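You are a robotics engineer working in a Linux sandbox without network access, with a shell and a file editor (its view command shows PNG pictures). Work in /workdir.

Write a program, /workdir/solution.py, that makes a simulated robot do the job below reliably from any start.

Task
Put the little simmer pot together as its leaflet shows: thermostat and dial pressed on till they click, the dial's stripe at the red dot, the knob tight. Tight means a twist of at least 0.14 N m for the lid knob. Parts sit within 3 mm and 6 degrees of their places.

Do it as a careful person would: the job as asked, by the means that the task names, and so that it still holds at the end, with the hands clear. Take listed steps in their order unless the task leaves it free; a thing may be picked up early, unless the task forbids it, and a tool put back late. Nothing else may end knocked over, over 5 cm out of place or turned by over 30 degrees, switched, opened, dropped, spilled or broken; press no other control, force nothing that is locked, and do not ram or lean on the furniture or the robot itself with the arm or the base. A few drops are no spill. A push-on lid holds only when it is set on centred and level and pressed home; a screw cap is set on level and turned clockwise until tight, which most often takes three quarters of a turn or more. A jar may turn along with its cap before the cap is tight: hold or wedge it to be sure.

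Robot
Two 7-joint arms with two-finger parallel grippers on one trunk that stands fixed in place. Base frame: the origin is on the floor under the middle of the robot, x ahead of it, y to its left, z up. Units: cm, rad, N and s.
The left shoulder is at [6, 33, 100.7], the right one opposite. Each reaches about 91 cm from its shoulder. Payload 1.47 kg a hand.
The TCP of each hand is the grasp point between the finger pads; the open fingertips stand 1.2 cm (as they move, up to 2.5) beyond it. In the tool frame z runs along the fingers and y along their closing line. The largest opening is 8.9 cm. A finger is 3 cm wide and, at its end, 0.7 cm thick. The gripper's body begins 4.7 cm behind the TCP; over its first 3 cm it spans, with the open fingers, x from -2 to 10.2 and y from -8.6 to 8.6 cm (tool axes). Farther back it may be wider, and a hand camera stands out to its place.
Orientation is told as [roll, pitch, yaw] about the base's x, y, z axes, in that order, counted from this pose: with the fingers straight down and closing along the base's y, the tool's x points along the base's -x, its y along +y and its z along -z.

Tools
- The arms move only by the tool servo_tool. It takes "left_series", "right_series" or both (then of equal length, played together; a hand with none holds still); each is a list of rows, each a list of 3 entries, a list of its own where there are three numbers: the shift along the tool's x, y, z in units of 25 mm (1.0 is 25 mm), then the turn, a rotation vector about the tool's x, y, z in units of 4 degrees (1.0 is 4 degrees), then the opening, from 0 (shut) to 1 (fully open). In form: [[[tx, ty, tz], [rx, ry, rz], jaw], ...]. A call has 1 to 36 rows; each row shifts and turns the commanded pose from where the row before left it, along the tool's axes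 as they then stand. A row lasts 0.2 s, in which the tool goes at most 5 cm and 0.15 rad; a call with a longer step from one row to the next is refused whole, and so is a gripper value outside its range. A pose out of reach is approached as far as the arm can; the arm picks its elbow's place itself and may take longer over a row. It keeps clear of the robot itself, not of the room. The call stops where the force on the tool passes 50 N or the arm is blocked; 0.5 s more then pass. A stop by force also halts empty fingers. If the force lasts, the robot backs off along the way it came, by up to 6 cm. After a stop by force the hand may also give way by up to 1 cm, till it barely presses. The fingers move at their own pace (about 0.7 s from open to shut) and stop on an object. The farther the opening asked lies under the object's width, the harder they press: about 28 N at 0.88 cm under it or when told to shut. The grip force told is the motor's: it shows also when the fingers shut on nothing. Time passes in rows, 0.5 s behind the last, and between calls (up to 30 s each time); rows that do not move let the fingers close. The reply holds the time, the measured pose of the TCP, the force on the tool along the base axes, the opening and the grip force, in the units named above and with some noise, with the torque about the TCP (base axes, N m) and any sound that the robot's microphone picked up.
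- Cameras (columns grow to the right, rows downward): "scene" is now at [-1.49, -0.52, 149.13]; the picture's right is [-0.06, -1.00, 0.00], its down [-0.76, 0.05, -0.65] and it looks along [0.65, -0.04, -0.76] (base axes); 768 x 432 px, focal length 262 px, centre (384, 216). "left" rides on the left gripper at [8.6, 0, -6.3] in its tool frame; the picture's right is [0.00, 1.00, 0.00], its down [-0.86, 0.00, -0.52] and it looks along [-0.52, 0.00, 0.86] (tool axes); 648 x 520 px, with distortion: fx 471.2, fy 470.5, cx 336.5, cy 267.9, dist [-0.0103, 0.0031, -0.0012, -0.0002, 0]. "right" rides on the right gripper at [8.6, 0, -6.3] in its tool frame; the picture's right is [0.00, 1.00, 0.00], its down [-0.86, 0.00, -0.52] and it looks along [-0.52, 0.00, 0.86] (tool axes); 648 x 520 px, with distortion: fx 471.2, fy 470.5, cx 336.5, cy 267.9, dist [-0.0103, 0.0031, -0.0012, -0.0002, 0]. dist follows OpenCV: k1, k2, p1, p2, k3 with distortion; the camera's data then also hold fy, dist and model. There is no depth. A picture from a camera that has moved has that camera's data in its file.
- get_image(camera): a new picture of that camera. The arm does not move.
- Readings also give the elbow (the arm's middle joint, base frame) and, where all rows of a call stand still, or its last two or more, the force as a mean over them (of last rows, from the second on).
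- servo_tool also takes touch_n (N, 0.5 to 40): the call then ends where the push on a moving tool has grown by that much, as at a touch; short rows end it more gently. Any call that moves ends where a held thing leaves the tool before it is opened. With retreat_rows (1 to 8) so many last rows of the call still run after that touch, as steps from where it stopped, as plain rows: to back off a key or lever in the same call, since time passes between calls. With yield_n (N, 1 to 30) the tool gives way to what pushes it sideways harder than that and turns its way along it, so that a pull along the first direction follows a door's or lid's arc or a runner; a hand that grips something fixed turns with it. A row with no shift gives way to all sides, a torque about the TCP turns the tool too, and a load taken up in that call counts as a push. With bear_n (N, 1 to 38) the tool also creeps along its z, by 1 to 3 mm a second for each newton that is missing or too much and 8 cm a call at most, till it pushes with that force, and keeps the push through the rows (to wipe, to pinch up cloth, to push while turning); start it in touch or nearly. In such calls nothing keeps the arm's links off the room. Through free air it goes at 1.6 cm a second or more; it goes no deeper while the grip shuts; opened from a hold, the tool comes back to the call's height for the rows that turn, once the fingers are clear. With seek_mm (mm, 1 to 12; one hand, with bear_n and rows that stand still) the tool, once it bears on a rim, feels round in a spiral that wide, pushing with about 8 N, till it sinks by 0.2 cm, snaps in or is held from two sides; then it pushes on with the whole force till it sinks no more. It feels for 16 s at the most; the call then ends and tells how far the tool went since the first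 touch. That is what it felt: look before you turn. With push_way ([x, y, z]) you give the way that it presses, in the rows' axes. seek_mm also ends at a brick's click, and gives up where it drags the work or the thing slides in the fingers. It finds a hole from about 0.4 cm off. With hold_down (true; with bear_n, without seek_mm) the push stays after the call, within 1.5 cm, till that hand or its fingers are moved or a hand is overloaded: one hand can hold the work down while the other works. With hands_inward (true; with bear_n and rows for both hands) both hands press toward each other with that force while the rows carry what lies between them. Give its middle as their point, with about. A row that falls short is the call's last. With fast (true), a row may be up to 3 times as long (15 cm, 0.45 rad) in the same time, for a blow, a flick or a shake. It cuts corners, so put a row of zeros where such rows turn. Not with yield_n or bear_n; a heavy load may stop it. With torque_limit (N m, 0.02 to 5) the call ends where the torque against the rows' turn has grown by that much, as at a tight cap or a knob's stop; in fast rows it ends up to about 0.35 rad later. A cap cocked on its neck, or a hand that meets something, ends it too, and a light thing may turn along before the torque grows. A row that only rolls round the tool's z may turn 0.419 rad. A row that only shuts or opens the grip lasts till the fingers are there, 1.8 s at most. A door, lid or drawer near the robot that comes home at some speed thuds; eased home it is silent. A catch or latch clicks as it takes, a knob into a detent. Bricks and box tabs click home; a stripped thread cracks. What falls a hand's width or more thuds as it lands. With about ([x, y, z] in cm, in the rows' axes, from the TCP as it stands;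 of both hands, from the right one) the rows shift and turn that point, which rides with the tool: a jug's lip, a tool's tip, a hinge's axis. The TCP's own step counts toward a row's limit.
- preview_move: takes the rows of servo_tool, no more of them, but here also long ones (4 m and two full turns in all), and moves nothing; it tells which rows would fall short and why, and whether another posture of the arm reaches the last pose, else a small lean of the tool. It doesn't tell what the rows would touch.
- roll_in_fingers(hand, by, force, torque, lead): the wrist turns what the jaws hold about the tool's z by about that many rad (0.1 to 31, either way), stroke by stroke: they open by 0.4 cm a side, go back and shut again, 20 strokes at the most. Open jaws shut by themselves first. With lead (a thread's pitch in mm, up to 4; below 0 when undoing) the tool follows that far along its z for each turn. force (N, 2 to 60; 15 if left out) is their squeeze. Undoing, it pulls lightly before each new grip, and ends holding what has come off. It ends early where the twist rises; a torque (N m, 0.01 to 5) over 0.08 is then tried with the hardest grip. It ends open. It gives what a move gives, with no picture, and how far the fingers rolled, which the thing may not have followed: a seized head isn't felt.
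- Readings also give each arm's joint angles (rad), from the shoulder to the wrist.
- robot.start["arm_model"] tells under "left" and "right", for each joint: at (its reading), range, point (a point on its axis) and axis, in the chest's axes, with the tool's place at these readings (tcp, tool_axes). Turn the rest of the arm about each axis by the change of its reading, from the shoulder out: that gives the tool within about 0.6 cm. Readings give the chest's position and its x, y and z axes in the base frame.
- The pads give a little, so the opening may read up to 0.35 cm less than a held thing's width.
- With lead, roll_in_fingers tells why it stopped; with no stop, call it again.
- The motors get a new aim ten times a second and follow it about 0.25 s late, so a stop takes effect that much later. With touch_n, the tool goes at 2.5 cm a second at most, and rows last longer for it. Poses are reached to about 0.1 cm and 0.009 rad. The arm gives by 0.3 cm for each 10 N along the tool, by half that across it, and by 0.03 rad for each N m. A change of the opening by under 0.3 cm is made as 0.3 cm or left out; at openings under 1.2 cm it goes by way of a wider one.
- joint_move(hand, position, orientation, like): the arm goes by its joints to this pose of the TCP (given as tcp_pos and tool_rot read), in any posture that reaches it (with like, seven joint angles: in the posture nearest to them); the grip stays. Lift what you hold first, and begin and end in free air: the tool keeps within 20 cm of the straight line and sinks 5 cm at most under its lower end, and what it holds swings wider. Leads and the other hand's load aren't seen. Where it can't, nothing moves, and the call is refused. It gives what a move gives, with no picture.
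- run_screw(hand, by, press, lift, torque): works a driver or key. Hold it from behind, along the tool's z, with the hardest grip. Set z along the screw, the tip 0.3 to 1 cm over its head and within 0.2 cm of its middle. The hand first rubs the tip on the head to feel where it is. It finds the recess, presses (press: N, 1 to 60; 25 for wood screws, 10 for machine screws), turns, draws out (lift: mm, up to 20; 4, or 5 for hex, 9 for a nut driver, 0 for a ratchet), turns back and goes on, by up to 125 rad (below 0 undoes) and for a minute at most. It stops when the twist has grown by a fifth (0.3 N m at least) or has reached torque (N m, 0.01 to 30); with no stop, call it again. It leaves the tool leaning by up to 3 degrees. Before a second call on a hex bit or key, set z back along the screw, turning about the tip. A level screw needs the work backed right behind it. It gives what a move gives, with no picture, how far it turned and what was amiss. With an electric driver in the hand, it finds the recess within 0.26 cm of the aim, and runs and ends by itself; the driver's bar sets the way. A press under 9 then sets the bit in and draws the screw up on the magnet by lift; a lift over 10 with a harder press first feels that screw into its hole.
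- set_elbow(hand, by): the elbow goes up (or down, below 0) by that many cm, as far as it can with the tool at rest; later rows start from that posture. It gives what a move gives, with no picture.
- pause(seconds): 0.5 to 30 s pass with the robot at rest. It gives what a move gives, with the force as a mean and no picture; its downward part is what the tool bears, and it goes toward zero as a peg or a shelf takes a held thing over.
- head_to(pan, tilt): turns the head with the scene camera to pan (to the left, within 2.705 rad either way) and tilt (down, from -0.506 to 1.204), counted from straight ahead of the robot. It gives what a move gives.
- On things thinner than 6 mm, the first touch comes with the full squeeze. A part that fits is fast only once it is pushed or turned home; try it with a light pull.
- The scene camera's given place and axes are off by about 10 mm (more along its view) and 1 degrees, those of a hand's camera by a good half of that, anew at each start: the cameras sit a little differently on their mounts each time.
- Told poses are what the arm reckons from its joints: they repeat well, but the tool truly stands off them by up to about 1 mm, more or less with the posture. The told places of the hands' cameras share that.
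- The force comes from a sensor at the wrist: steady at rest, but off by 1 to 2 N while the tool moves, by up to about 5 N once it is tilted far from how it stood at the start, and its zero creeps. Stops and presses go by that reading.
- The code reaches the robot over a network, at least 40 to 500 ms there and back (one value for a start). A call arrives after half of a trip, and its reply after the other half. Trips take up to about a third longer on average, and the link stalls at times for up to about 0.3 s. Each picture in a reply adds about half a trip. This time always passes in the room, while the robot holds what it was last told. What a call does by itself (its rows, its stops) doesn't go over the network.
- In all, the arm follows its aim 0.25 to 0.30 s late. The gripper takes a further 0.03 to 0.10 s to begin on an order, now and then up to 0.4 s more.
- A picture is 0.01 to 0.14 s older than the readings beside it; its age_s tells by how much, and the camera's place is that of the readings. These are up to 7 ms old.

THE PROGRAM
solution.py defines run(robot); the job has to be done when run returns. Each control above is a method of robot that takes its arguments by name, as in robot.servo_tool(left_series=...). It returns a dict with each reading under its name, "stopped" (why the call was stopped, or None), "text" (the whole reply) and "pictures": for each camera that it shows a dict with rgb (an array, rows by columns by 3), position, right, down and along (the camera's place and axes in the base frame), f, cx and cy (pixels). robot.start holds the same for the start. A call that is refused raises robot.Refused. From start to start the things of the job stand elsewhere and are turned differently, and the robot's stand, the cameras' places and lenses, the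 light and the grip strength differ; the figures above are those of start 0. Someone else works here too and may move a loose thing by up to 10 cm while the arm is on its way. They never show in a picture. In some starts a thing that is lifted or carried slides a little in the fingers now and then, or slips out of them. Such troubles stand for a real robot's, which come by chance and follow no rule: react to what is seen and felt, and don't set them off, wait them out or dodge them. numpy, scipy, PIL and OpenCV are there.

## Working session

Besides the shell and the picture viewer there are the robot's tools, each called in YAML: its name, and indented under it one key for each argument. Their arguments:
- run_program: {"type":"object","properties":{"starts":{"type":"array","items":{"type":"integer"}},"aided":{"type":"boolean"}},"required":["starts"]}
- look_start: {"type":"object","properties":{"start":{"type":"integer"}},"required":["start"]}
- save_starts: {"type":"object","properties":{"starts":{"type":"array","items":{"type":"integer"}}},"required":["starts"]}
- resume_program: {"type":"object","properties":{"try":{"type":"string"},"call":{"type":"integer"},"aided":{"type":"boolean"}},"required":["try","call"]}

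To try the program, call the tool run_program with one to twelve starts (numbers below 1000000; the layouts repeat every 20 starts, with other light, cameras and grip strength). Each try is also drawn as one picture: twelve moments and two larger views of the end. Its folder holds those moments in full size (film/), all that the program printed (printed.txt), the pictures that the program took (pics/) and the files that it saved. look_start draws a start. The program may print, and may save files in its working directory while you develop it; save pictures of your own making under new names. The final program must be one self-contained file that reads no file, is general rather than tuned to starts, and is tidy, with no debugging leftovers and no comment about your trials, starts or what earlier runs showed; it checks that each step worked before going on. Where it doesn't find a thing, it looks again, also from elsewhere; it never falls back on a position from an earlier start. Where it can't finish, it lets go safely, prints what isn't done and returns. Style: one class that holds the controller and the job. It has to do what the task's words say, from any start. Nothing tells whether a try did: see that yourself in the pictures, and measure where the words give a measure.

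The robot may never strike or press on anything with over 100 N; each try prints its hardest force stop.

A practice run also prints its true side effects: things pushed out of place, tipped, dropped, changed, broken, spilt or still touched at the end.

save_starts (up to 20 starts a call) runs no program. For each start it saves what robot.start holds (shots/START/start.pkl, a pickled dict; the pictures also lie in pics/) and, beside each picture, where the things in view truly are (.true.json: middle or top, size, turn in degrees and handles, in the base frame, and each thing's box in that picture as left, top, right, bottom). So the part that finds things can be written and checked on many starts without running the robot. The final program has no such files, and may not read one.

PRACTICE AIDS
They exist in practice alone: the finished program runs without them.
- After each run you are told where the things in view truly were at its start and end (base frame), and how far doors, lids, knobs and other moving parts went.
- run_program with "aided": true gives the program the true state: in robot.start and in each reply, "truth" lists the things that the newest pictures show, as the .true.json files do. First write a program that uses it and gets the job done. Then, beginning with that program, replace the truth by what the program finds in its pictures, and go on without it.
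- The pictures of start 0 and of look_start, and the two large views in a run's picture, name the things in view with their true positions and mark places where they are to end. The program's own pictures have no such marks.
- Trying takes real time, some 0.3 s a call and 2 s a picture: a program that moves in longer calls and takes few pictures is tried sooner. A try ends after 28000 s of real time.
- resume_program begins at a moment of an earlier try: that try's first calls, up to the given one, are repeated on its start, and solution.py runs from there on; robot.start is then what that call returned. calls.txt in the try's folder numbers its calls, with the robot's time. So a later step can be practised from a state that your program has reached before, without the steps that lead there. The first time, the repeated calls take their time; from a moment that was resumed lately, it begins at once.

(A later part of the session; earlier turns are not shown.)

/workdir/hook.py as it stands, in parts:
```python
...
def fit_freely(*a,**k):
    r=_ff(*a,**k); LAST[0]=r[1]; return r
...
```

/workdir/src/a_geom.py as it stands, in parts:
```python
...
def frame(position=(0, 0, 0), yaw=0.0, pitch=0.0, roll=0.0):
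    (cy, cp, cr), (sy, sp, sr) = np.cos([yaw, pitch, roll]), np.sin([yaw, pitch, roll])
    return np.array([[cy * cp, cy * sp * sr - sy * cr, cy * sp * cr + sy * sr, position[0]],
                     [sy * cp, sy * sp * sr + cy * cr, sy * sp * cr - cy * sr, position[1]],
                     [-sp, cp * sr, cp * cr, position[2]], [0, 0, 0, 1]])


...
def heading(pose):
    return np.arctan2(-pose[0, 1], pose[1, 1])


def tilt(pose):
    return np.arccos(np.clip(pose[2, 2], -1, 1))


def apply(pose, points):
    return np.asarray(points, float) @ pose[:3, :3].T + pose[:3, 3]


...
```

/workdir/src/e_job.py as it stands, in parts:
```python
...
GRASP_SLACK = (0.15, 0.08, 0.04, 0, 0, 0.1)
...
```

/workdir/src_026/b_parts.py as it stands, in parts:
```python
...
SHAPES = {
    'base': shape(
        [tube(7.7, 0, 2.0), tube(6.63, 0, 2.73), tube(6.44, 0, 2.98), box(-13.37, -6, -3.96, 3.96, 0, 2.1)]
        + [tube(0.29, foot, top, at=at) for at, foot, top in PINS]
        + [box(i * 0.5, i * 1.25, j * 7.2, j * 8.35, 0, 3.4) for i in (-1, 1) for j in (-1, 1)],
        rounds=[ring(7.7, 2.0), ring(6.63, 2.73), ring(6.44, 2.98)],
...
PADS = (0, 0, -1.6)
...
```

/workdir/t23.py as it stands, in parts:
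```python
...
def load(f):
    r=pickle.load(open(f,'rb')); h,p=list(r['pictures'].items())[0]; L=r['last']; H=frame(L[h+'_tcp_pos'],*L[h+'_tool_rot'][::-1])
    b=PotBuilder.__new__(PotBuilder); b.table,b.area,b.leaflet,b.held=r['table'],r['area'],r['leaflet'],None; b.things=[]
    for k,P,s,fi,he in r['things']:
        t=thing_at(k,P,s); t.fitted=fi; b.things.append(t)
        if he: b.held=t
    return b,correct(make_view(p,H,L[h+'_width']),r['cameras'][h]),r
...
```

```bash
cd /workdir && sed -n 331,680p src/e_job.py
```

```text
    def loose(self, kind):
        return [thing for thing in self.things if thing.kind == kind and not thing.fitted]

    def fitted(self, kind):
        return next((thing for thing in self.things if thing.kind == kind and thing.fitted), None)

    def missing(self):
        found = [thing.kind for thing in self.things if is_certain(thing)]
        return [kind for kind in SHAPES if COUNTS[kind] > found.count(kind)]

    def lying_at(self, kind, place, rest, yaw=0.0):
        return frame((*place[:2], self.table), yaw) @ resting(kind, *rest)

    def judge(self, view, kind, pose, reach, blockers, turn_known=False):
        """Fits a part that lies near the pose.  Its score is zero where it is not there, and is marked down for a
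        grey part that lies upset, since much else looks like one."""
        part = SHAPES[kind]
        pose, score = settle_on_edges(view, part, pose, reach, blockers, turn_known)
        coloured = tint_share(view, part, pose, blockers) > 0.25
        if kind == 'thermostat' and tilt(pose) < 1:
            coloured = tint_share(view, part, pose, blockers, (0.6, part.height)) < 0.5
        doubt = 0.16 * (part.tint == 'grey' and tilt(pose) > 1)
        return pose, score - doubt if score > part.least and coloured else 0.0

    def finds(self, view, kind, rest):
        """The things of a kind that the view shows resting like that."""
        part, by_rims = SHAPES[kind], rest == UPRIGHT and len(SHAPES[kind].rims) > 0
        large = [thing for thing in self.things if thing.fitted or thing.part.radius > 2 * part.radius]
        blockers = [(LEAFLET, self.leaflet)] + [(thing.part.solids, thing.pose) for thing in large]
        height = part.rim_z if by_rims else middle_of(part, resting(kind, *rest))[2]
        reach = 0.4 if by_rims else max(0.9, 0.45 * part.radius)
        places = candidates(view, part, self.table + height, self.area, by_rims)
        guesses = [thing_at(kind, self.lying_at(kind, place, rest), 0) for place in places[:30]]
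        if rest != UPRIGHT:
            sure = [thing for thing in self.things if thing.score > 0.7 * thing.part.small]
            guesses = [guess for guess in guesses if not any(overlap(guess, thing) for thing in sure)
                       and sight_share(view, part, guess.pose, blockers) > 0.6][:4]
        for guess in guesses[:7 if part.small else 3]:
            guess.pose, guess.score = self.judge(view, kind, guess.pose, reach, blockers)
            if guess.score and sight_share(view, part, guess.pose, blockers) > 0.6:
                yield guess

    def detect(self, view, kinds):
        """Adds what the view shows of these kinds; where finds overlap or are too many, the clearest stay."""
        cases = [(kind, rest) for kind in kinds for rest in SHAPES[kind].rests]
        for kind, rest in sorted(cases, key=lambda case: (case[1], -SHAPES[case[0]].radius)):
            things, kept = [*self.things, *self.finds(view, kind, rest)], []
            for thing in sorted(things, key=lambda each: (not each.fitted, -each.score)):
                wanted = sum(other.kind == thing.kind for other in kept) < COUNTS[thing.kind]
                if thing.fitted or (wanted and not any(overlap(thing, other) for other in kept)):
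                    kept.append(thing)
            self.things = kept

    def observe(self, view, wanted=None):
        """Brings the loose things up to date with a view, and looks in it for any that are missing.
        Of the wanted thing, neither the turn nor the way it rests is taken for granted."""
        for thing in self.things:
            blockers = self.bodies(thing) + [(LEAFLET, self.leaflet)]
            share = sight_share(view, thing.part, thing.pose, blockers)
            if not thing.fitted and share > (0.3 if thing is wanted else 0.85):
                fits = [self.judge(view, thing.kind, thing.pose, 1.0, blockers, True)]
                for rest in thing.part.rests * (thing is wanted):
                    pose = self.lying_at(thing.kind, middle_of(thing.part, thing.pose), rest)
                    fits.append(self.judge(view, thing.kind, pose, 1.0, blockers))
                pose, thing.score = max(fits, key=lambda pair: pair[1] + 0.04 * (pair is fits[0] and pair[1] > 0))
                thing.pose = pose if thing.score else thing.pose
        self.detect(view, self.missing())

    def search_for(self, kinds, near):
        """Looks over the table, from near a place outward and from two sides, till none of these is missing."""
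        x, y, _ = self.base.pose[:3, 3]
        spots = [np.array((x + ahead, y + aside)) for ahead in (-12, 8) for aside in (-36, -13, 13, 36)]
        spots = [near] + sorted(spots, key=lambda spot: norm(spot - near) + 25 * ((spot[1] - y) * (near[1] - y) < 0))
        for turn, spot in product((2.2, 4.2), spots):
            if not set(kinds) & set(self.missing()):
                return
            with suppress(Setback):
                self.use('left' if spot[1] > y else 'right')
                self.observe(self.look_over(spot, turn))

    def find_base(self):
        part, side = SHAPES['base'], SIDES[self.hand]
        for x, y in ((54, 0), (64, -8), (44, -8), (64, 12), (44, 12)):
            self.travel(frame((x - 2, y + 2 * side, self.table + 38), side * pi / 2, 0.45))
            view = self.look()
            for place in candidates(view, part, self.table + part.rim_z, (30, 90, -35, 35), True)[:4]:
                pose, score = settle_roughly(view, part, frame((*place, self.table)), 0.5, False)
                if score > part.least:
                    return thing_at('base', frame((*pose[:2, 3], self.table), heading(pose)), score), view
        raise Setback('the base was not found')

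    def calibrate_camera(self):
        """Learns from looks at the base how this hand's camera sits and how it renders grey."""
        base, side, views, poses = self.base, SIDES[self.hand], [], []
        point = apply(base.pose, (-1, 0, 3))
        wishes = [(0.6, 0, 27), (2.2, 0.1, 30), (3.6, 0.5, 24), (5.4, 0, 24),
                  (4.4, 0.2, 28), (3, 0.4, 28), (1.4, 0.2, 25)]
        for turn, pitch, span in wishes:
            view = self.look_at(point, span, bearing(self.arms[self.hand], point) + side * turn, pitch)
            pose, score = settle_roughly(view, base.part, base.pose, 2.5, True)
            if score > base.part.least:
                views, poses = views + [view], poses + [pose]
            if len(views) >= 4:
                pose, mount, error = calibrate(views, base.part, poses)
                if error < 0.45:
                    patch = apply(pose, ring(*base.part.patch)[:, :3])
                    cast = np.median([sample(hue_of(view), project(view, patch)[None])[0] for view in views], (0, 1))
                    offset = told_offset(views)
                    self.cameras[self.hand] = Record(mount=mount, offset=offset, cast=cast)
                    base.pose, self.table = shifted(pose, *offset), pose[2, 3] + offset[2]
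                    return views
        raise Setback('the camera could not be calibrated')

    def survey(self):
        """Finds the base, calibrates both cameras on it, then maps the table and all that lies on it."""
        self.use('right')
        self.base, first = self.find_base()
        self.base.fitted, self.things = True, [self.base]
        x, y, _ = self.base.pose[:3, 3]
        self.area, self.leaflet = np.array((x - 25, x + 35, y - 47.5, y + 47.5)), frame((x + 10, y, self.table))
        close, wide = [], []
        for hand, side in SIDES.items():
            self.use(hand)
            close += [correct(view, self.cameras[hand]) for view in self.calibrate_camera()]
            for aside, pitch in ((10, 0.4), (37, 0.2)):
                wide.append(self.look_at(np.array((x - 3, y + side * aside, self.table)), 47, side * pi / 2, pitch))
        wide.append(correct(first, self.cameras['right']))
        self.area, self.leaflet = map_table(close + wide, self.base.pose)
        for view in wide:
            self.detect(view, [kind for kind in SHAPES if COUNTS[kind]])
        for view in close:
            self.detect(view, self.missing())
        self.search_for(self.missing(), self.base.pose[:2, 3])

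    # --------------------------------------------------------------------------------------- handling

    def take(self, things, targets):
        """Picks one of the things up in a way that suits a target; returns that way, or None if there is none."""
        way = self.plan(things, targets)
        for _ in range(5):
            if way is None:
                return None
            thing, pick, up = way.thing, way.start @ way.grip, way.start[2, :3]
            self.use(way.hand)
            self.observe(self.look_at(middle_of(thing.part, thing.pose), 19 + 1.2 * thing.part.radius, heading(pick),
                                      max(-np.arcsin(pick[2, 0]), 0)), thing)
            things = [each for each in self.loose(thing.kind)
                      if each.score and apart(each.pose, thing.pose) < 12 and each.pose[2, :3] @ up > 0.9]
            if not things:
                raise Setback(f'the {thing.kind} does not lie as it was seen')
            seen = any(each is thing for each in things)
            way = self.plan([thing] if seen else things, targets)
            if seen and way and way.hand == self.hand:
                thing.pose = way.start
                self.grasp(way)
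                self.glide(shifted(self.pose(), z=1), 0.4)
                self.rise()
                self.check_grip()
                return way
        raise Setback(f'the {thing.kind} was not seen steadily')

    def grasp(self, way):
        """Shuts the fingers on a thing and sees how it sits in them."""
        thing, pick = way.thing, way.thing.pose @ way.grip
        self.set_jaw(way.width + SPARE_OPENING)
        stops = [pick] if thing.part.small or tilt(thing.pose) < 0.5 else [shifted(pick, *3 * thing.pose[:3, 2]), pick]
        self.travel(self.above(stops[0], thing.part, thing.pose))
        if any(self.lower(stop, 0.5, 4) for stop in stops):
            raise Setback(f'the fingers met something on their way to the {thing.kind}')
        self.settle(pick)
        self.set_jaw(0)
        self.held, self.hold, self.width = thing, inv(self.pose()) @ thing.pose, way.width
        self.check_grip()
        self.measure_hold(self.look(), GRASP_SLACK)

    def check_grip(self):
        if not -min(0.45, self.width / 2) < self.reading('width') - self.width < 0.6:
            raise Setback(f'the {self.held.kind} is not in the fingers as it should be')

    def carry(self, target):
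        """Brings the held thing high over a pose."""
        self.travel(self.above(target @ inv(self.hold), self.held.part, target))
        self.check_grip()

    def measure_hold(self, view, slack):
        """Sees how the held thing sits in the fingers.  A small part's size in the picture tells too little of
        its distance to go by."""
        part, pivot = self.held.part, frame(apply(view.hand, PADS), heading(view.hand))
        pose, score = fit_freely(view, part, view.hand @ self.hold, slack, pivot, swell=0.03 * part.small)
        if score < 0.25:
            raise Setback(f'the {self.held.kind} is not seen in the fingers')
        self.hold = inv(view.hand) @ pose

    def measure_host(self, view, host):
        """Brings the pose of a fitted part, and of all that sits on it, up to date, by way of the base where
        it is not seen clearly enough.  Tells whether the view agrees with it."""
        load, out_of_sight = [(self.held.part.solids, view.hand @ self.hold)] if self.held else [], True
        for thing in (host, self.base):
            pose = frame((*thing.pose[:2, 3], self.table + thing.level), heading(thing.pose))
            blockers = self.bodies(thing) + self.bracing + load
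            pose, score = fit_freely(view, thing.part, pose, HOST_SLACK, frame(pose[:3, 3]), blockers)
            if score > 0.3 + 0.25 * apart(pose, thing.pose):
                self.move_pot(thing, frame(pose[:3, 3], heading(pose if thing.part.period else thing.pose)))
                return True
            out_of_sight &= not score
        return out_of_sight

    def move_pot(self, host, pose):
        """Moves a fitted part and all that was fitted after it."""
        move, kinds = pose @ inv(host.pose), list(SHAPES)
        for thing in self.things:
            if thing.fitted and kinds.index(thing.kind) >= kinds.index(host.kind):
                thing.pose = move @ thing.pose

    def find_pot(self):
        """Looks for the pot anew, first by its top and then by its base, in case someone has moved it."""
        base = self.base
        top = self.fitted('lid') or self.fitted('crock') or self.fitted('shell') or base
        x, y, z = top.pose[:3, 3]
        view, finds = self.look_over((x, y), 2.0, z - self.table), []
        places = candidates(view, top.part, z + top.part.rim_z, (x - 13, x + 13, y - 13, y + 13), True)
        for shift in (frame((place[0] - x, place[1] - y, 0)) for place in [(x, y), *places[:3]]):
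            blockers = [(thing.part.solids, shift @ thing.pose) for thing in self.things
                        if thing.fitted and thing is not top]
            finds.append(settle_on_edges(view, top.part, shift @ top.pose, 0.6, blockers))
        pose, score = max(finds, key=lambda pair: pair[1])
        if score > top.part.least and (top is base or apart(pose, top.pose) > 0.5):
            self.move_pot(base, shifted(base.pose, *(pose - top.pose)[:2, 3]))
            pose, score = settle_on_edges(view, base.part, base.pose, 0.4, self.bodies(base))
            if score > base.part.least:
                self.move_pot(base, pose)
        self.observe(view)

    def release(self):
        thing, self.held = self.held, None
        thing.pose = self.pose() @ self.hold
        self.set_jaw(self.width + SPARE_OPENING)
        self.glide(shifted(self.pose(), z=2), 0.7)
        self.rise()

    def set_down(self, target):
        self.carry(target)
        thing, goal = self.held, target @ inv(self.hold)
        self.lower(shifted(goal, z=-0.2), 1.0, 3)
        self.release()
        rest = rest_of(thing)
        thing.pose = self.lying_at(thing.kind, middle_of(thing.part, target), rest,
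                                   heading(target @ inv(resting(thing.kind, *rest))))

    def move(self, thing, targets):
        """Moves a thing to one of the poses on the table, and tells whether there was a way to."""
        if way := targets and self.take([thing], targets):
            self.set_down(way.target)
        return bool(way)

    def stage(self, thing, seats):
        """Tips a thing a quarter turn nearer to upright, or else moves it to a handier place; tells whether it did."""
        rest, goals = rest_of(thing), seats
        for pitch in (0, pi / 2)[:round(rest[0] / (pi / 2))]:
            goals = [place @ resting(thing.kind, pitch + share * thing.part.lean, rest[1])
                     for place in self.stopovers(thing, (pitch, rest[1]), goals, 4.7) for share in (0, 0.5, 1)]
        if rest != UPRIGHT and self.move(thing, goals):
            return True
        lying = resting(thing.kind, *rest)
        return any(self.move(thing, [place @ lying for place in self.stopovers(thing, rest, goals, limit)])
                   for limit in (2.3, 3.5, 5))

    def make_room(self, thing):
        """Moves a near neighbour away from a thing, and tells whether it did."""
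        def gap(other):
            return apart(other.pose, thing.pose) - other.part.radius

        others = [other for other in self.things if other is not thing and other.score and not other.fitted]
        return any(self.move(other, [spot @ frame(yaw=yaw) @ resting(other.kind, *rest_of(other))
                                     for spot in self.free_spots(other) for yaw in TURNS[::3]
                                     if apart(spot, thing.pose) > other.part.radius + 10])
                   for other in sorted(others, key=gap) if gap(other) < 8)

    def fetch(self, step, host):
        """Takes a part of the step's kind in a way that suits its seat."""
        period = SHAPES[step.kind].period
        seats = [host.pose @ step.seat @ frame(yaw=yaw) for yaw in (np.arange(0, 6.2, period) if period else TURNS)]
        for _ in range(8):
            if not any(map(is_certain, self.loose(step.kind))):
                self.search_for([step.kind], (self.loose(step.kind) or [host])[0].pose[:2, 3])
            things = [thing for thing in self.loose(step.kind) if thing.score]
            if not things:
                raise Setback(f'no {step.kind} was found')
            upright = [thing for thing in things if rest_of(thing) == UPRIGHT]
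            if upright and (way := self.take(upright, seats)):
                return way
            if not (any(self.stage(thing, seats) for thing in things) or self.make_room(things[0])):
                break
        raise Setback(f'no way to bring the {step.kind} to its place')

    def height_over(self, seat):
        return (self.pose() @ self.hold - seat)[2, 3]

    def sink(self, seat):
        self.lower(shifted(seat, z=-0.45) @ inv(self.hold), 2.0, 4)

    def rub(self, seat, radius, angles):
        """Rubs the held part lightly along a small circle, twisting it to and fro."""
        level = shifted(seat, z=self.height_over(seat))
        poses = [shifted(level, *polar(radius, angle)) @ frame(yaw=radius / 8 * np.sin(3 * angle)) for angle in angles]
        self.servo([(pose @ inv(self.hold), 0.2) for pose in poses], bear_n=2.5,
                   push_way=apply(FLIP, -self.pose()[2, :3]).tolist())

    def feel_in(self, seat):
        """Brings the held part down to its seat, feeling for the way where it comes to rest too high."""
        self.sink(seat)
        rested = self.height_over(seat)
        for radius, half in product((0.05, 0.1, 0.16, 0.22, 0.3), (0, pi)):
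            if self.height_over(seat) < 0.3:
                break
            self.rub(seat, radius, half + np.linspace(0, pi, int(radius * 30) + 6))
            if self.height_over(seat) < rested - 0.25:
                found = self.pose() @ self.hold
                self.sink(frame((*found[:2, 3], seat[2, 3]), heading(found)))
                rested = self.height_over(seat)

    def insert(self, step, host, target):
        """Lines the held part up over its seat, as one picture shows both, and lowers it there.
        A small part that is half way in is not drawn out again, as it might lift its host."""
        part = self.held.part
        self.carry(target)
        for _ in range(3):
            self.glide(shifted(target, z=step.depth + 1.2) @ inv(self.hold), 0.7, touch_n=6)
            self.check_grip()
            view = self.look()
            self.measure_hold(view, part.play)
            if not self.measure_host(view, host):
                raise Setback(f'the {host.kind} is not seen where it stood')
            target = nearest_turn(host.pose @ step.seat, view.hand @ self.hold, part.period)
            self.settle(shifted(target, z=step.depth + 0.3) @ inv(self.hold))
            self.feel_in(target)
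            if self.height_over(target) < (min(step.depth / 2, 1) if part.small else 0.3):
                return
            self.glide(shifted(self.pose(), z=1), 0.5)
        raise Setback(f'the {step.kind} does not go down to its place')

    def inspect(self, step, thing):
        """Looks at a part that was let go on the pot; returns its seat and whether it sits there."""
        part, host, hand = thing.part, self.fitted(step.host), self.pose()
        slack = (0.2, 0.2, 0.08, 0.04, 0.04, 0.15 if thing.kind == 'dial' else 0.05 if part.small else 0.02)
        for turn in (0, 0.8, -0.8):
            view = self.look_at(middle_of(part, thing.pose), 15 + 1.5 * part.radius, heading(hand) + turn,
                                max(-np.arcsin(hand[2, 0]), 0))
            self.measure_host(view, host)
```

```bash
cd /workdir && sed -n 681,950p src/e_job.py; cat t36.py; cat hook.py; cat build.py; cat py
```

```text
            seat = nearest_turn(host.pose @ step.seat, thing.pose, part.period)
            pose, thing.score = fit_freely(view, part, seat, slack, frame(middle_of(part, seat)), self.bodies(thing))
            if thing.score > 0.35:
                thing.pose, off = pose, inv(seat) @ pose
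                level = tilt(off) < (0.15 if part.small else 0.05) and off[2, 3] < 0.3
                turned = part.period and abs(heading(off)) > (0.045 if thing.kind == 'dial' else 0.08)
                return seat, level and not turned and norm(middle_of(part, off)[:2]) < (0.28 if part.small else 0.18)
        thing.score = 0
        raise Setback(f'the {thing.kind} is not seen in its place')

    def adjust(self, way, seat):
        """Takes hold of a part that sits a little off, and slides it to its seat."""
        self.grasp(way)
        high = max((self.pose() @ self.hold)[2, 3] - seat[2, 3], 0)
        self.servo([(shifted(seat, z=high + 0.05) @ inv(self.hold), 0.1)], touch_n=6)
        self.feel_in(seat)
        self.release()

    # ------------------------------------------------------------------------------------------ steps

    def place(self, step):
        """Brings a part to its seat and sees that it sits there."""
        host = self.fitted(step.host)
        way = self.fetch(step, host)
        thing, self.sounds = way.thing, []
        self.insert(step, host, way.target)
        self.release()
        for tries_left in (3, 2, 1, 0):
            seat, seated = self.inspect(step, thing)
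            if seated:
                thing.pose = frame((*thing.pose[:2, 3], seat[2, 3]), heading(thing.pose))
                thing.fitted, thing.level = True, host.level + step.seat[2, 3]
                return
            if tries_left:
                self.adjust(way, seat)
        raise Setback(f'the {step.kind} does not stay in its place')

    def click(self, step):
        """Presses on a part with the shut fingers till it is heard to snap home."""
        thing = self.fitted(step.kind)
        if self.setbacks:
            self.inspect(step, thing)
        top = apply(thing.pose, (0, 0, thing.part.height))
        goals = [fingertips_on(top, yaw, pitch, 0) for yaw in TURNS for pitch in (0, 0.2, 0.4)]
        goals = [goal for goal in goals if self.clearance(self.hand, shifted(goal, z=0.5), 0, thing) > 0.8
                 and self.clearance(self.hand, self.above(goal, None, None), 0) > 0.8]
        if not goals:
            raise Setback(f'no way to press on the {thing.kind}')
        goal = min(goals, key=lambda each: self.strain(self.hand, each) + 0.2 * norm(turn_of(inv(self.pose()) @ each)))
        self.set_jaw(0)
        self.travel(self.above(goal, None, None))
        slack = self.reading('force')
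        self.lower(shifted(goal, z=-0.4), 1.0, 3)
        for force in (8, 13, 18, 22, 26, 30, 34, 38):
            if self.sounds[-1:] != ['snap']:
                self.press(slack + (0, 0, force))
        self.glide(shifted(self.pose(), z=3), 0.7)
        self.set_jaw(3)
        if self.sounds[-1:] != ['snap']:
            raise Setback(f'the {thing.kind} did not click')

    def point(self, step):
        """Sees that pressing has left the dial's stripe at the red dot, or else turns it there."""
        dial = self.fitted(step.kind)
        for _ in range(3):
            seat, seated = self.inspect(step, dial)
            if seated:
                return
            if way := self.plan([dial], [seat]):
                self.use(way.hand)
                self.adjust(way, seat)
            if self.sounds[-1:] == ['pop']:
                self.click(step)
        raise Setback('the stripe does not point at the red dot')

    def longest_stroke(self, hand, knob):
        """How well a hand can turn the knob, and the poses of its stroke in clockwise order."""
        arm, strokes = self.arms[hand], [(-np.inf, [])]
        for grip, width, _ in grips_of(knob.kind, UPRIGHT):
            if abs(heading(grip)) < 0.01 and grip[2, 0] <= 0:
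                run = []
                for pose in [frame(knob.pose[:3, 3], bearing(arm, knob.pose[:3, 3]) - yaw) @ grip for yaw in TURNS[1:]]:
                    free = abs(stretch(arm, pose)[1]) < 2.4 and all(
                        self.clearance(hand, shifted(pose, z=z), width + SPARE_OPENING, knob) > 0.8 for z in (0, 5))
                    run = (run + [pose])[-12:] if free else []
                    if len(run) > 4:
                        strokes.append((min(len(run), 8) + 0.1 * len(run) - 8 * tilt(grip), run))
        return max(strokes, key=lambda pair: pair[0])

    def plan_screwing(self, knob, lid):
        """A hand and its pose to hold the lid still, and the other hand with its stroke."""
        plans, rim = [], apply(lid.pose, (0, 0, 0.93))
        poses = [fingertips_on(rim + (*polar(-3.5, yaw), 0), yaw, -lean, FULLY_OPEN)
                 for yaw in TURNS for lean in (1.1, 1.25, 1.4)]
        for holder, turner in (SIDES, reversed(SIDES)):
            free = [pose for pose in poses if self.clearance(holder, pose, FULLY_OPEN, lid) > 0.3
                    and self.clearance(holder, self.above(pose, None, None), FULLY_OPEN) > 1]
            for pose in sorted(free, key=lambda each: self.strain(holder, each) - 4 * tilt(each))[:8]:
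                self.bracing = arm_solids(self.arms[holder], pose, FULLY_OPEN)
                worth, stroke = self.longest_stroke(turner, knob)
                worth += 4 * tilt(pose) - self.strain(holder, pose) + self.setbacks * self.chance.uniform()
                plans += [(worth, holder, pose, turner, stroke)] * bool(stroke)
                self.bracing = []
        if not plans:
            raise Setback('no way to turn the knob')
        return max(plans, key=lambda each: each[0])[1:]

    def tighten(self, axis, slack):
        """Turns the gripped knob on by small steps and returns the second highest twist that it takes."""
        twists = [0, 0]
        while len(twists) < 9 and sorted(twists)[-2] < TIGHT:
            self.glide(axis @ frame(yaw=-0.035) @ inv(axis) @ self.pose())
            twists.append(self.twist_about(axis) - slack)
        return sorted(twists)[-2]

    def turn_knob(self, knob, stroke, hold_lid):
        """Turns the knob stroke by stroke, following it where it pushes sideways, till it is tight."""
        opening, axis, twist = 2 * knob.part.radius + SPARE_OPENING, frame(knob.pose[:3, 3]), 0
        stroke = [inv(axis) @ pose for pose in stroke]
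        self.set_jaw(opening)
        self.travel(shifted(axis @ stroke[0], z=5))
        self.measure_host(self.look(), self.fitted('lid'))
        axis = frame(knob.pose[:3, 3])
        if self.lower(axis @ stroke[0], 0.5, 4):
            raise Setback('the fingers met something on their way to the knob')
        for _ in range(int(36 / (TURNS[1] * (len(stroke) - 2)))):
            hold_lid()
            self.settle(axis @ stroke[0])
            idle, slack = self.reading('force'), self.twist_about(axis)
            self.set_jaw(0)
            if abs(self.reading('width') - 2 * knob.part.radius) > 0.5:
                raise Setback('the knob is not between the fingers')
            pushed = self.reading('force') - idle
            legs = [(shifted(axis @ pose, z=-0.006 * k), 1) for k, pose in enumerate(stroke[1:-1])]
            stopped = self.servo(legs, torque_limit=TIGHT)
            pushed += self.reading('force') - idle
            before, twist = twist, 0
            if stopped or self.twist_about(axis) - slack > 0.09:
                hold_lid()
                twist = self.tighten(axis, slack)
            self.set_jaw(opening)
            if twist > TIGHT or min(twist, before) > TIGHT_ENOUGH:
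                return
            axis = shifted(axis, *np.clip(0.35 * pushed * GIVE, -0.1, 0.1)[:2])
            nearest = np.argmin([abs(wrap(heading(pose) - heading(self.pose()))) for pose in stroke])
            self.servo([(axis @ pose, 1) for pose in stroke[nearest::-1]])
        raise Setback('the knob does not get tight')

    def screw(self, step):
        """One hand presses on the lid's rim, on either side of the knob, while the other turns the knob."""
        knob, lid = self.fitted(step.kind), self.fitted(step.host)
        holder, brace, turner, stroke = self.plan_screwing(knob, lid)
        self.use(holder)
        self.set_jaw(FULLY_OPEN)
        self.travel(self.above(brace, None, None))
        self.glide(shifted(brace, z=1.5), 1.5)
        force = self.reading('force') + (0, 0, 13)
        if not self.lower(shifted(brace, z=-0.6), 2.0, 3):
            raise Setback('the fingers did not meet the lid')
        self.bear(holder, force)
        self.hand, self.bracing = turner, arm_solids(self.arms[holder], brace, FULLY_OPEN)
        try:
            self.turn_knob(knob, stroke, partial(self.bear, holder, force))
        finally:
            self.set_jaw(2 * knob.part.radius + SPARE_OPENING)
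            self.glide(shifted(self.pose(), z=4), 0.7)
            self.use(holder)
            self.bracing = []
            self.glide(shifted(self.pose(), z=2), 0.5)

    def lid_offset(self):
        """How far the lid stands from the middle of the pot, from how far to the side two slanting views show it."""
        shell, lid, sides, offsets = self.fitted('shell'), self.fitted('lid'), [], []
        point = middle_of(shell.part, shell.pose)
        for turn in (0.8, -0.8, 1.6, -1.6, 2.4, -2.4):
            view = self.look_at(point, 31, bearing(self.arms[self.hand], point) + SIDES[self.hand] * turn, -0.15)
            if all(self.measure_host(view, thing) for thing in (self.base, shell, lid)):
                sides.append(view.pose[:2, 0])
                offsets.append((lid.pose - (self.base.pose + shell.pose) / 2)[:2, 3] @ sides[-1])
                if np.linalg.matrix_rank(sides, 0.6) == 2:
                    return np.linalg.lstsq(sides, offsets, rcond=None)[0]
        raise Setback('the pot is not seen from the side')

    def centre(self, step):
        """Sees that turning the knob has left lid and crock in their place, or else draws them back by the knob."""
        lid, knob = self.fitted(step.kind), self.fitted('knob')
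        for _ in range(4):
            offset = self.lid_offset()
            knob.pose = frame(apply(lid.pose, (0, 0, KNOB_HOME)))
            if norm(offset) < 0.17:
                return
            if way := self.plan([knob], [knob.pose]):
                self.use(way.hand)
                self.grasp(way)
                self.servo([(shifted(self.pose(), *-offset * (1 + LID_PLAY / norm(offset))), 0.1)], touch_n=15)
                self.release()
        raise Setback('the lid is not over the middle of the pot')

    def let_go(self):
        """Empties the hand safely and lifts it clear."""
        if thing := self.held:
            self.set_jaw(0)
            if self.reading('width') < min(self.width / 2, 0.5):
                thing.pose = frame((*(self.pose() @ self.hold)[:2, 3], self.table))
                thing.score, self.held = 0, None
            elif norm((self.pose() @ self.hold - thing.pose)[:3, 3]) < 0.7:
                self.release()
            else:
                self.put_away()
        self.rise()

    def recover(self):
        """Lets go, then makes sure of where the pot stands and of the loose things round the hand."""
        place = self.pose()
        self.let_go()
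        if self.base:
            self.find_pot()
            near = [thing for thing in self.things
                    if not thing.fitted and apart(thing.pose, place) < 12 + 2 * thing.part.radius]
            for thing in near:
                if thing.score and not thing.part.small:
                    self.observe(self.look_over(thing.pose[:2, 3]), thing)
            self.observe(self.look_over(place[:2, 3]))
            self.search_for([thing.kind for thing in near], place[:2, 3])

    def put_away(self):
        """Sets the held thing on the table, back in its old place if it can."""
        thing, way = self.held, Record(thing=self.held, hand=self.hand, grip=inv(self.hold), width=self.width)
        rest = resting(thing.kind, *rest_of(thing))
        targets = [spot @ frame(yaw=yaw) @ rest for spot in self.free_spots(thing) for yaw in TURNS]
        self.efforts = {}
        on_table = abs(thing.pose[2, 3] - self.table - rest[2, 3]) < 0.3
        self.set_down(thing.pose if on_table else min(targets, key=lambda each: self.effort(way, each)))

    def attempt(self, action, *arguments):
        """Runs an action, and again after each setback, a few times."""
        for self.setbacks in range(TRIES):
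            try:
                if self.setbacks:
                    self.recover()
                return action(*arguments)
            except Setback as setback:
                print(setback)
        raise Setback('too many setbacks')

    def build(self):
        tasks = [(name, step) for step in STEPS for name in ('place', *step.finish)]
        tasks += [('centre', step) for step in STEPS if step.kind == 'lid']
        with suppress(Setback):
            self.attempt(self.survey)
            while tasks:
                self.attempt(getattr(self, tasks[0][0]), tasks[0][1])
                tasks.pop(0)
        with suppress(Setback):
            self.let_go()
            self.park()
        if tasks:
            print('Not done:', ', '.join(f'{name} the {step.kind}' for name, step in tasks))


def run(robot):
    PotBuilder(robot).build()
# aided truth: error of the held part against its host along the hand's x, old and new fit; also on-top heights
from t23 import *
import re,collections
exec(open('hook.py').read().split('def six')[0])
out=collections.defaultdict(list)
for run in sorted(glob.glob('runs/01[5-8]_*')):
    L=re.findall(r'im (\d+) hold (\w+)',open(run+'/printed.txt').read())
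    for (n,k),(n2,k2) in zip(L,L[1:]):
        if k!=k2 or int(n2)!=int(n)+1 or not SHAPES[k].small: continue
        try: b,v,r=load(glob.glob(run+'/im%03d_*'%int(n))[0]); b2,v2,r2=load(glob.glob(run+'/im%03d_*'%int(n2))[0])
        except Exception as e: continue
        part=SHAPES[k]; h0=r['hold']
        if not r2['truth'] or tilt(v.hand@h0)>0.2 or (v.hand@h0)[2,3]>b.table+0.3: continue
        T=[p for kk,p in map(tpose,r2['truth']) if kk==k]
        if not T: continue
        piv=lambda v: frame(apply(v.hand,PADS),heading(v.hand)); row=[]
        for sw in (0,0.03):
            p,s=fit_freely(v,part,v.hand@h0,GRASP_SLACK,piv(v),swell=sw); p2,s2=fit_freely(v2,part,v2.hand@inv(v.hand)@p,part.play,piv(v2),swell=sw)
            t=min(T,key=lambda q:norm((q-p2)[:3,3])); row+=[*(frame(yaw=-heading(v2.hand))@(p2-t))[:3,3],s2]
        if abs(np.array(row)).max()<1: out[k].append(row)
for k,a in out.items():
    a=np.array(a); print(k,len(a),'mean',a.mean(0),'std',a.std(0),'max',abs(a).max(0)[[0,2,4,6]],'min score',a.min(0)[[3,7]])
H=collections.defaultdict(list)
for f in glob.glob('runs/019_*/printed.txt')+glob.glob('runs/02[13]_*/printed.txt'):
    low=[]
    for l in open(f).read().splitlines():
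        if m:=re.search(r'lowered (\w+) \w+ rel base \[(.*?)\]',l): low.append((m[1],float(m[2].split()[2])))
        if ' inspect ' in l:
            if len(low)>1 and low[0][0]==low[-1][0] and low[0][1]>1: H[low[0][0]].append(round(low[0][1]-low[-1][1],2))
            low=[]
for k,a in H.items(): print(k,sorted(a))


# ---- development hooks
import pickle, time
np.set_printoptions(precision=2, suppress=True, linewidth=220)
def tpose(t):
    n=t['name'].split()[-1]; c=t['centre']; a=np.radians(t['yaw']); z=t['foot_top_z'][0]
    if n=='base': return n,frame((c[0]-2.9*np.sin(a),c[1]+2.9*np.cos(a),z),a+pi/2)
    if t['tilt']>135: return n,frame((c[0],c[1],z),a)
    if t['tilt']>45: return n,frame((c[0],c[1],z),a)@frame((-1.3,0,1),pitch=pi/2)
    return n,frame((c[0],c[1],z),a+{'dial':-pi/2,'shield':pi/2,'plate':pi/2}.get(n,0))
def six(p): return np.r_[p[:3,3],np.degrees(turn_of(p))]
LAST=[0]; _ff=fit_freely
def fit_freely(*a,**k):
    r=_ff(*a,**k); LAST[0]=r[1]; return r
class Spy:
    def __init__(s,robot): s.r=robot; s.start=robot.start; s.Refused=robot.Refused; s.pic=None; s.n=0
    def __getattr__(s,k):
        f=getattr(s.r,k)
        def g(**a):
            s.n+=1; out=f(**a)
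            if k=='get_image': s.pic=out
            return out
        return g
class Dev(PotBuilder):
    shots=0
    def log(s,*a): print('[%d t%.0f]'%(s.robot.n,s.now['t']),*a,flush=True)
    def call(s,control,**a):
        if s.now['t']>LIMIT: raise TimeoutError
        try: r=super().call(control,**a)
        except Setback as e: s.log('REFUSED',e,a.get('position'),a.get('like')); raise
        extra={k:v for k,v in s.now.items() if k not in s.robot.start and k not in('pictures','truth') and v}
        if (r and 'as much as was asked' not in r) or s.now.get('heard') or VERBOSE: s.log(control,'STOP '+r[:110] if r else '',six(s.pose()),'F',s.reading('force'),'w',s.reading('width'),'HEARD',s.now.get('heard'))
        return r
    def look(s):
        v=super().look(); s.shots+=1; v.n=s.shots; v.truth=[(*tpose(t),t) for t in s.robot.pic.get('truth') or []]
        pickle.dump(dict(pictures=s.robot.pic['pictures'],truth=s.robot.pic.get('truth'),last={k:x for k,x in s.now.items() if k!='pictures'},camera=s.cameras[s.hand],
            things=[(t.kind,t.pose,t.score,t.fitted,t is s.held) for t in s.things],hold=getattr(s,'hold',None),area=s.area,leaflet=s.leaflet,table=s.table,cameras=s.cameras,call=s.robot.n),open('im%03d_%s.pkl'%(s.shots,s.hand),'wb'))
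        s.view=v; return v
    def err(s,kind,pose):
        T=[p for k,p,t in s.view.truth if k==kind]
        if not T: return ''
        p=min(T,key=lambda p:apart(p,pose)); per=SHAPES[kind].period
        return 'err %s %.1f'%(pose[:3,3]-p[:3,3],np.degrees(wrap(heading(pose)-heading(p),per)) if per else 0)
    def survey(s):
        super().survey(); s.log('area',s.area,'leaflet',six(s.leaflet),'missing',s.missing(),[(h,six(c.mount),c.offset) for h,c in s.cameras.items()])
        s.log(' '.join('%s(%.0f,%.0f)%s%.2f'%(t.kind,*t.pose[:2,3],'L' if tilt(t.pose)>1 else '',t.score) for t in s.things))
    def plan(s,things,*a,**k):
        t0=time.time(); p=super().plan(things,*a,**k)
        s.log('plan',things[0].kind,p and (p.hand,'cost %.1f'%p.cost,'at',p.thing.pose[:2,3],'s%.2f'%p.thing.score,'yaw %.2f>%.2f tilt %.2f>%.2f'%(heading(p.start@p.grip),heading(p.target@p.grip),tilt(p.start@p.grip),tilt(p.target@p.grip)),s.err(p.thing.kind,p.thing.pose)),'%.1fs'%(time.time()-t0)); return p
    def measure_hold(s,view,*a):
        h=s.hold; r=super().measure_hold(view,*a); s.log('im',view.n,'hold',s.held.kind,LAST[0],'w',s.reading('width'),six(frame((0,0,1.6))@s.hold@inv(h)@frame((0,0,-1.6))),s.err(s.held.kind,s.pose()@s.hold)); return r
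    def measure_host(s,view,host,*a):
        h=host.pose; r=super().measure_host(view,host,*a); s.log('im',view.n,'host',host.kind,LAST[0],six(inv(h)@host.pose),s.err(host.kind,host.pose)); return r
    def lower(s,goal,slow,touch):
        r=super().lower(goal,slow,touch)
        if s.held: s.log('lowered',s.held.kind,'touch' if r else 'free','rel base',six(inv(s.base.pose)@s.pose()@s.hold),'F',s.reading('force'),'w',s.reading('width'))
        return r
    def inspect(s,step,thing):
        seat,ok=super().inspect(step,thing); o=inv(seat)@thing.pose; s.log('im',s.view.n,'inspect',thing.kind,'OK' if ok else 'BAD',thing.score,middle_of(thing.part,o)-(0,0,thing.part.height/2),six(o)[3:],s.err(thing.kind,thing.pose)); return seat,ok
    def lid_offset(s):
        r=super().lid_offset(); s.log('lid offset',r); return r
    def rub(s,seat,radius,angles):
        top=s.pose()[2,3]; r=super().rub(seat,radius,angles); s.log('rub',radius,'dz %.2f'%(s.pose()[2,3]-top),six(inv(s.base.pose)@s.pose()@s.hold)[:3],'F',s.reading('force')); return r
    def state(s):
        return [] and [(t['centre'][:2] if 'rock' in t['name'] else t['foot_top_z'][0],t['yaw']) for t in (s.robot.get_image(camera='scene').get('truth') or []) if t['name'].split()[-1] in('knob','lid','crock')]
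    def bear(s,hand,force):
        f=np.array(s.now[hand+'_force']); n=s.robot.n; super().bear(hand,force)
        if s.robot.n>n: s.log('screw bear',f,'>',np.array(s.now[hand+'_force']),s.robot.n-n)
    def twist_about(s,axis):
        r=super().twist_about(axis); s.tw=getattr(s,'tw',[])+[r]; return r
    def tighten(s,axis,slack):
        a=s.state(); s.log('screw before',np.array(s.tw),a); s.tw=[]; r=super().tighten(axis,slack); s.log('screw tighten',np.array(s.tw)-slack,'F',s.reading('force'),s.state()); s.tw=[]; return r
    def turn_knob(s,*a):
        s.tw=[]; s.log('screw start',s.state()); super().turn_knob(*a); s.log('screw end',s.state())
    def plan_screwing(s,*a):
        t0=time.time(); p=super().plan_screwing(*a); s.log('screwplan',p[0],'yaw %.2f tilt %.2f'%(heading(p[1]),tilt(p[1])),len(p[3]),'tilt %.2f'%tilt(p[3][0]),'%.1fs'%(time.time()-t0)); return p
VERBOSE=False; LIMIT=1700
def run(robot):
    d=Dev(Spy(robot))
    try: d.build()
    except TimeoutError: print('TIME GUARD')
    T=robot.get_image(camera='scene').get('truth') or []
    print('\n'*3+'END',[(t['name'].split()[-1],t['tilt']) for t in T if t['tilt']>1]); print(' '*2500)
import sys,glob
s=''.join(open(f).read() for f in sorted(glob.glob('/workdir/src/*.py')))
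for f in sys.argv[1:]: s+=open(f).read()
compile(s,'solution.py','exec'); open('/workdir/solution.py','w').write(s); print(len(s.splitlines()),'lines')
#!/bin/sh
PYTHONPATH=/workdir:$PYTHONPATH exec python3 "$@"
```

```bash
cd /workdir && cat t23.py; cat > t37.py <<'E'
# per-run rows: error of held part (hand frame x,y,z) for several swell / slack options
from t23 import *
import re,collections
exec(open('hook.py').read().split('def six')[0])
out=collections.defaultdict(list)
opts=[(0,0.04),(0.01,0.04),(0.03,0.04),(0.01,0.08),(0.03,0.08)]
for run in sorted(glob.glob('runs/01[5-8]_*')):
    L=re.findall(r'im (\d+) hold (\w+)',open(run+'/printed.txt').read())
    for (n,k),(n2,k2) in zip(L,L[1:]):
        if k!=k2 or int(n2)!=int(n)+1 or not SHAPES[k].small: continue
        try: b,v,r=load(glob.glob(run+'/im%03d_*'%int(n))[0]); b2,v2,r2=load(glob.glob(run+'/im%03d_*'%int(n2))[0])
        except Exception as e: continue
        part=SHAPES[k]; h0=r['hold']
        if not r2['truth'] or tilt(v.hand@h0)>0.2 or (v.hand@h0)[2,3]>b.table+0.3: continue
        T=[p for kk,p in map(tpose,r2['truth']) if kk==k]
        if not T: continue
        piv=lambda v: frame(apply(v.hand,PADS),heading(v.hand)); row=[]
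        for sw,sz in opts:
            gs=list(GRASP_SLACK); gs[2]=sz
            p,s=fit_freely(v,part,v.hand@h0,gs,piv(v),swell=sw); p2,s2=fit_freely(v2,part,v2.hand@inv(v.hand)@p,part.play,piv(v2),swell=sw)
            t=min(T,key=lambda q:norm((q-p2)[:3,3])); e=(frame(yaw=-heading(v2.hand))@(p2-t))[:3,3]; row+=[e[0],e[2]]
        if abs(np.array(row)).max()<1: out[k].append((run[5:],n,round(b.table,2),np.array(row)))
import pickle; pickle.dump(out,open('t37.pkl','wb'))
for k,a in out.items():
    print(k)
    if k in('handle','dial','knob'):
        for r in a: print('  ',*r)
    m=np.array([r[3] for r in a]); print(' median',np.median(m,0),'\n mad',np.median(abs(m-np.median(m,0)),0)*1.48,'\n rms',np.sqrt((m**2).mean(0)))
E
time ./py t37.py
```

```text
import glob,pickle,sys,time
exec(''.join(open(f).read() for f in sorted(glob.glob('/workdir/src/*.py'))))
np.set_printoptions(precision=2,suppress=True,linewidth=200)
def load(f):
    r=pickle.load(open(f,'rb')); h,p=list(r['pictures'].items())[0]; L=r['last']; H=frame(L[h+'_tcp_pos'],*L[h+'_tool_rot'][::-1])
    b=PotBuilder.__new__(PotBuilder); b.table,b.area,b.leaflet,b.held=r['table'],r['area'],r['leaflet'],None; b.things=[]
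    for k,P,s,fi,he in r['things']:
        t=thing_at(k,P,s); t.fitted=fi; b.things.append(t)
        if he: b.held=t
    return b,correct(make_view(p,H,L[h+'_width']),r['cameras'][h]),r
if __name__=='__main__':
  for n in range(56,76):
    b,v,r=load(glob.glob('runs/019_start108/im%03d*'%n)[0]); t0=time.time()
    print(n,[(middle_of(t.part,t.pose),'%.2f %.2f'%(heading(t.pose),t.score)) for t in b.finds(v,'crock',(1.125,0))],'true share %.2f'%sight_share(v,SHAPES['crock'],frame((50.75,-23.2,b.table))@resting('crock',1.125,0)),'%.1fs'%(time.time()-t0))
dial
   015_start13 15 74.11 [0.01 0.16 0.01 0.15 0.02 0.15 0.03 0.14 0.05 0.13]
   015_start8 15 73.99 [0.09 0.22 0.24 0.04 0.25 0.03 0.11 0.18 0.22 0.06]
   016_start13 15 74.06 [ 0.01 -0.06 -0.05 -0.04 -0.16  0.03 -0.02 -0.05 -0.08 -0.02]
   016_start17 15 74.11 [ 0.05 -0.09 -0.15  0.1  -0.16  0.11 -0.12  0.07 -0.15  0.1 ]
   016_start3 15 74.0 [ 0.08 -0.06  0.06 -0.04  0.06 -0.03  0.08 -0.05  0.06 -0.04]
   016_start8 15 74.14 [-0.01  0.15 -0.02  0.16 -0.02  0.16 -0.02  0.16 -0.03  0.17]
   017_start45 15 73.88 [-0.02 -0.03 -0.02 -0.04 -0.01 -0.04 -0.04 -0.02 -0.04 -0.02]
   017_start46 15 74.06 [0.03 0.11 0.04 0.1  0.06 0.08 0.02 0.12 0.04 0.1 ]
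   017_start51 19 73.96 [0.21 0.02 0.17 0.05 0.16 0.06 0.19 0.04 0.16 0.06]
   017_start51 25 73.96 [0.17 0.02 0.16 0.02 0.15 0.03 0.18 0.01 0.15 0.03]
   017_start51 31 73.96 [0.21 0.07 0.2  0.08 0.18 0.09 0.21 0.07 0.18 0.23]
   017_start51 37 73.96 [ 0.17 -0.05  0.16 -0.03  0.15 -0.01  0.16 -0.03  0.13  0.15]
   017_start51 43 73.96 [ 0.1  -0.03  0.1  -0.04  0.11 -0.04  0.11 -0.04  0.1  -0.01]
   017_start59 15 74.01 [ 0.02  0.    0.04 -0.    0.04 -0.01  0.02  0.01  0.02  0.01]
   018_start41 15 74.16 [ 0.09 -0.08 -0.15  0.17 -0.17  0.19 -0.14  0.14 -0.17  0.17]
   018_start45 15 73.95 [ 0.04  0.07  0.1   0.02  0.12 -0.    0.05  0.06  0.09  0.03]
   018_start51 15 74.06 [ 0.05 -0.16 -0.19  0.08 -0.2   0.05 -0.04 -0.08 -0.15  0.01]
 median [0.05 0.   0.04 0.04 0.06 0.03 0.03 0.04 0.05 0.06] 
 mad [0.06 0.1  0.13 0.09 0.14 0.08 0.11 0.11 0.13 0.11] 
 rms [0.11 0.1  0.13 0.09 0.14 0.09 0.11 0.09 0.12 0.1 ]
thermostat
 median [-0.03  0.08 -0.04  0.09 -0.04  0.09 -0.04  0.08 -0.04  0.09] 
 mad [0.04 0.08 0.05 0.07 0.05 0.08 0.06 0.06 0.06 0.06] 
 rms [0.06 0.09 0.08 0.1  0.09 0.11 0.06 0.09 0.08 0.1 ]
spacer
 median [-0.03  0.03 -0.03  0.04 -0.04  0.04 -0.03  0.04 -0.04  0.03] 
 mad [0.04 0.09 0.06 0.09 0.07 0.12 0.05 0.1  0.07 0.11] 
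 rms [0.09 0.09 0.09 0.1  0.1  0.11 0.08 0.1  0.09 0.11]
handle
   015_start13 47 74.11 [0.11 0.07 0.08 0.11 0.07 0.13 0.09 0.1  0.07 0.13]
   015_start13 51 74.11 [0.05 0.05 0.01 0.1  0.   0.12 0.02 0.09 0.   0.12]
   015_start8 49 73.99 [ 0.17 -0.04  0.12  0.    0.12  0.01  0.11  0.01  0.1   0.03]
   015_start8 53 73.99 [0.18 0.26 0.45 0.04 0.46 0.04 0.2  0.24 0.29 0.17]
   016_start13 47 74.06 [ 0.03  0.02  0.01  0.05 -0.    0.07  0.01  0.04  0.    0.06]
   016_start13 51 74.06 [ 0.03  0.04 -0.06  0.12 -0.07  0.12 -0.03  0.09 -0.06  0.12]
   016_start17 52 74.11 [-0.11  0.08 -0.07  0.04 -0.07  0.04 -0.04  0.02 -0.05  0.02]
   016_start17 56 74.11 [-0.05  0.03 -0.12  0.08 -0.13  0.09 -0.08  0.05 -0.12  0.08]
   016_start3 52 74.0 [ 0.01  0.03 -0.01  0.05 -0.02  0.06 -0.01  0.04 -0.02  0.06]
   016_start3 56 74.0 [0.03 0.12 0.03 0.1  0.05 0.05 0.03 0.1  0.05 0.05]
   016_start8 47 74.14 [ 0.01  0.09 -0.03  0.13 -0.04  0.14 -0.03  0.13 -0.05  0.15]
   016_start8 51 74.14 [0.18 0.15 0.16 0.16 0.16 0.16 0.17 0.16 0.15 0.17]
   017_start46 49 74.06 [ 0.04 -0.01 -0.02  0.04 -0.03  0.05  0.    0.02 -0.03  0.05]
   017_start46 55 74.06 [0.09 0.09 0.08 0.1  0.09 0.1  0.08 0.1  0.09 0.09]
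   017_start59 49 74.01 [0.03 0.1  0.1  0.04 0.1  0.04 0.1  0.03 0.09 0.04]
   017_start59 53 74.01 [ 0.06 -0.01  0.03  0.01  0.02  0.02  0.04  0.01  0.02  0.02]
   018_start41 52 74.16 [-0.11  0.16 -0.1   0.16 -0.1   0.15 -0.1   0.15 -0.1   0.15]
   018_start41 56 74.16 [ 0.15 -0.03 -0.15  0.11 -0.29  0.18 -0.08  0.08 -0.13  0.1 ]
   018_start45 55 73.95 [ 0.13 -0.08  0.02  0.01  0.    0.02  0.05 -0.01  0.01  0.01]
   018_start45 65 73.95 [ 0.07 -0.11  0.03 -0.08  0.02 -0.07  0.05 -0.09  0.03 -0.08]
 median [0.05 0.05 0.02 0.07 0.   0.06 0.03 0.07 0.01 0.07] 
 mad [0.06 0.08 0.1  0.06 0.1  0.07 0.08 0.06 0.09 0.07] 
 rms [0.1  0.1  0.13 0.09 0.14 0.1  0.08 0.1  0.1  0.1 ]
knob
   015_start13 63 74.11 [0.04 0.07 0.01 0.13 0.   0.15 0.02 0.11 0.   0.14]
   015_start8 65 73.99 [0.19 0.36 0.5  0.05 0.51 0.04 0.28 0.27 0.48 0.08]
   016_start13 65 74.06 [ 0.06 -0.02 -0.03  0.22 -0.04  0.25 -0.02  0.19 -0.04  0.24]
   016_start17 68 74.11 [-0.02 -0.02 -0.14  0.1  -0.15  0.11 -0.11  0.07 -0.14  0.1 ]
   016_start3 72 74.0 [0.07 0.01 0.06 0.01 0.05 0.02 0.06 0.01 0.04 0.02]
   016_start8 63 74.14 [0.06 0.13 0.06 0.12 0.07 0.11 0.06 0.12 0.07 0.12]
   017_start46 67 74.06 [0.14 0.12 0.18 0.07 0.19 0.05 0.17 0.08 0.19 0.06]
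   017_start59 65 74.01 [ 0.02 -0.01 -0.    0.01 -0.01  0.02  0.01  0.   -0.    0.01]
   018_start41 68 74.16 [ 0.05 -0.04 -0.13  0.31 -0.14  0.32 -0.01  0.08 -0.13  0.3 ]
 median [0.06 0.01 0.01 0.1  0.   0.11 0.02 0.08 0.   0.1 ] 
 mad [0.02 0.06 0.08 0.08 0.1  0.1  0.06 0.07 0.09 0.07] 
 rms [0.09 0.14 0.19 0.15 0.2  0.16 0.12 0.13 0.18 0.15]
real	1m5.626s
user	1m5.801s
sys	0m1.427s
```

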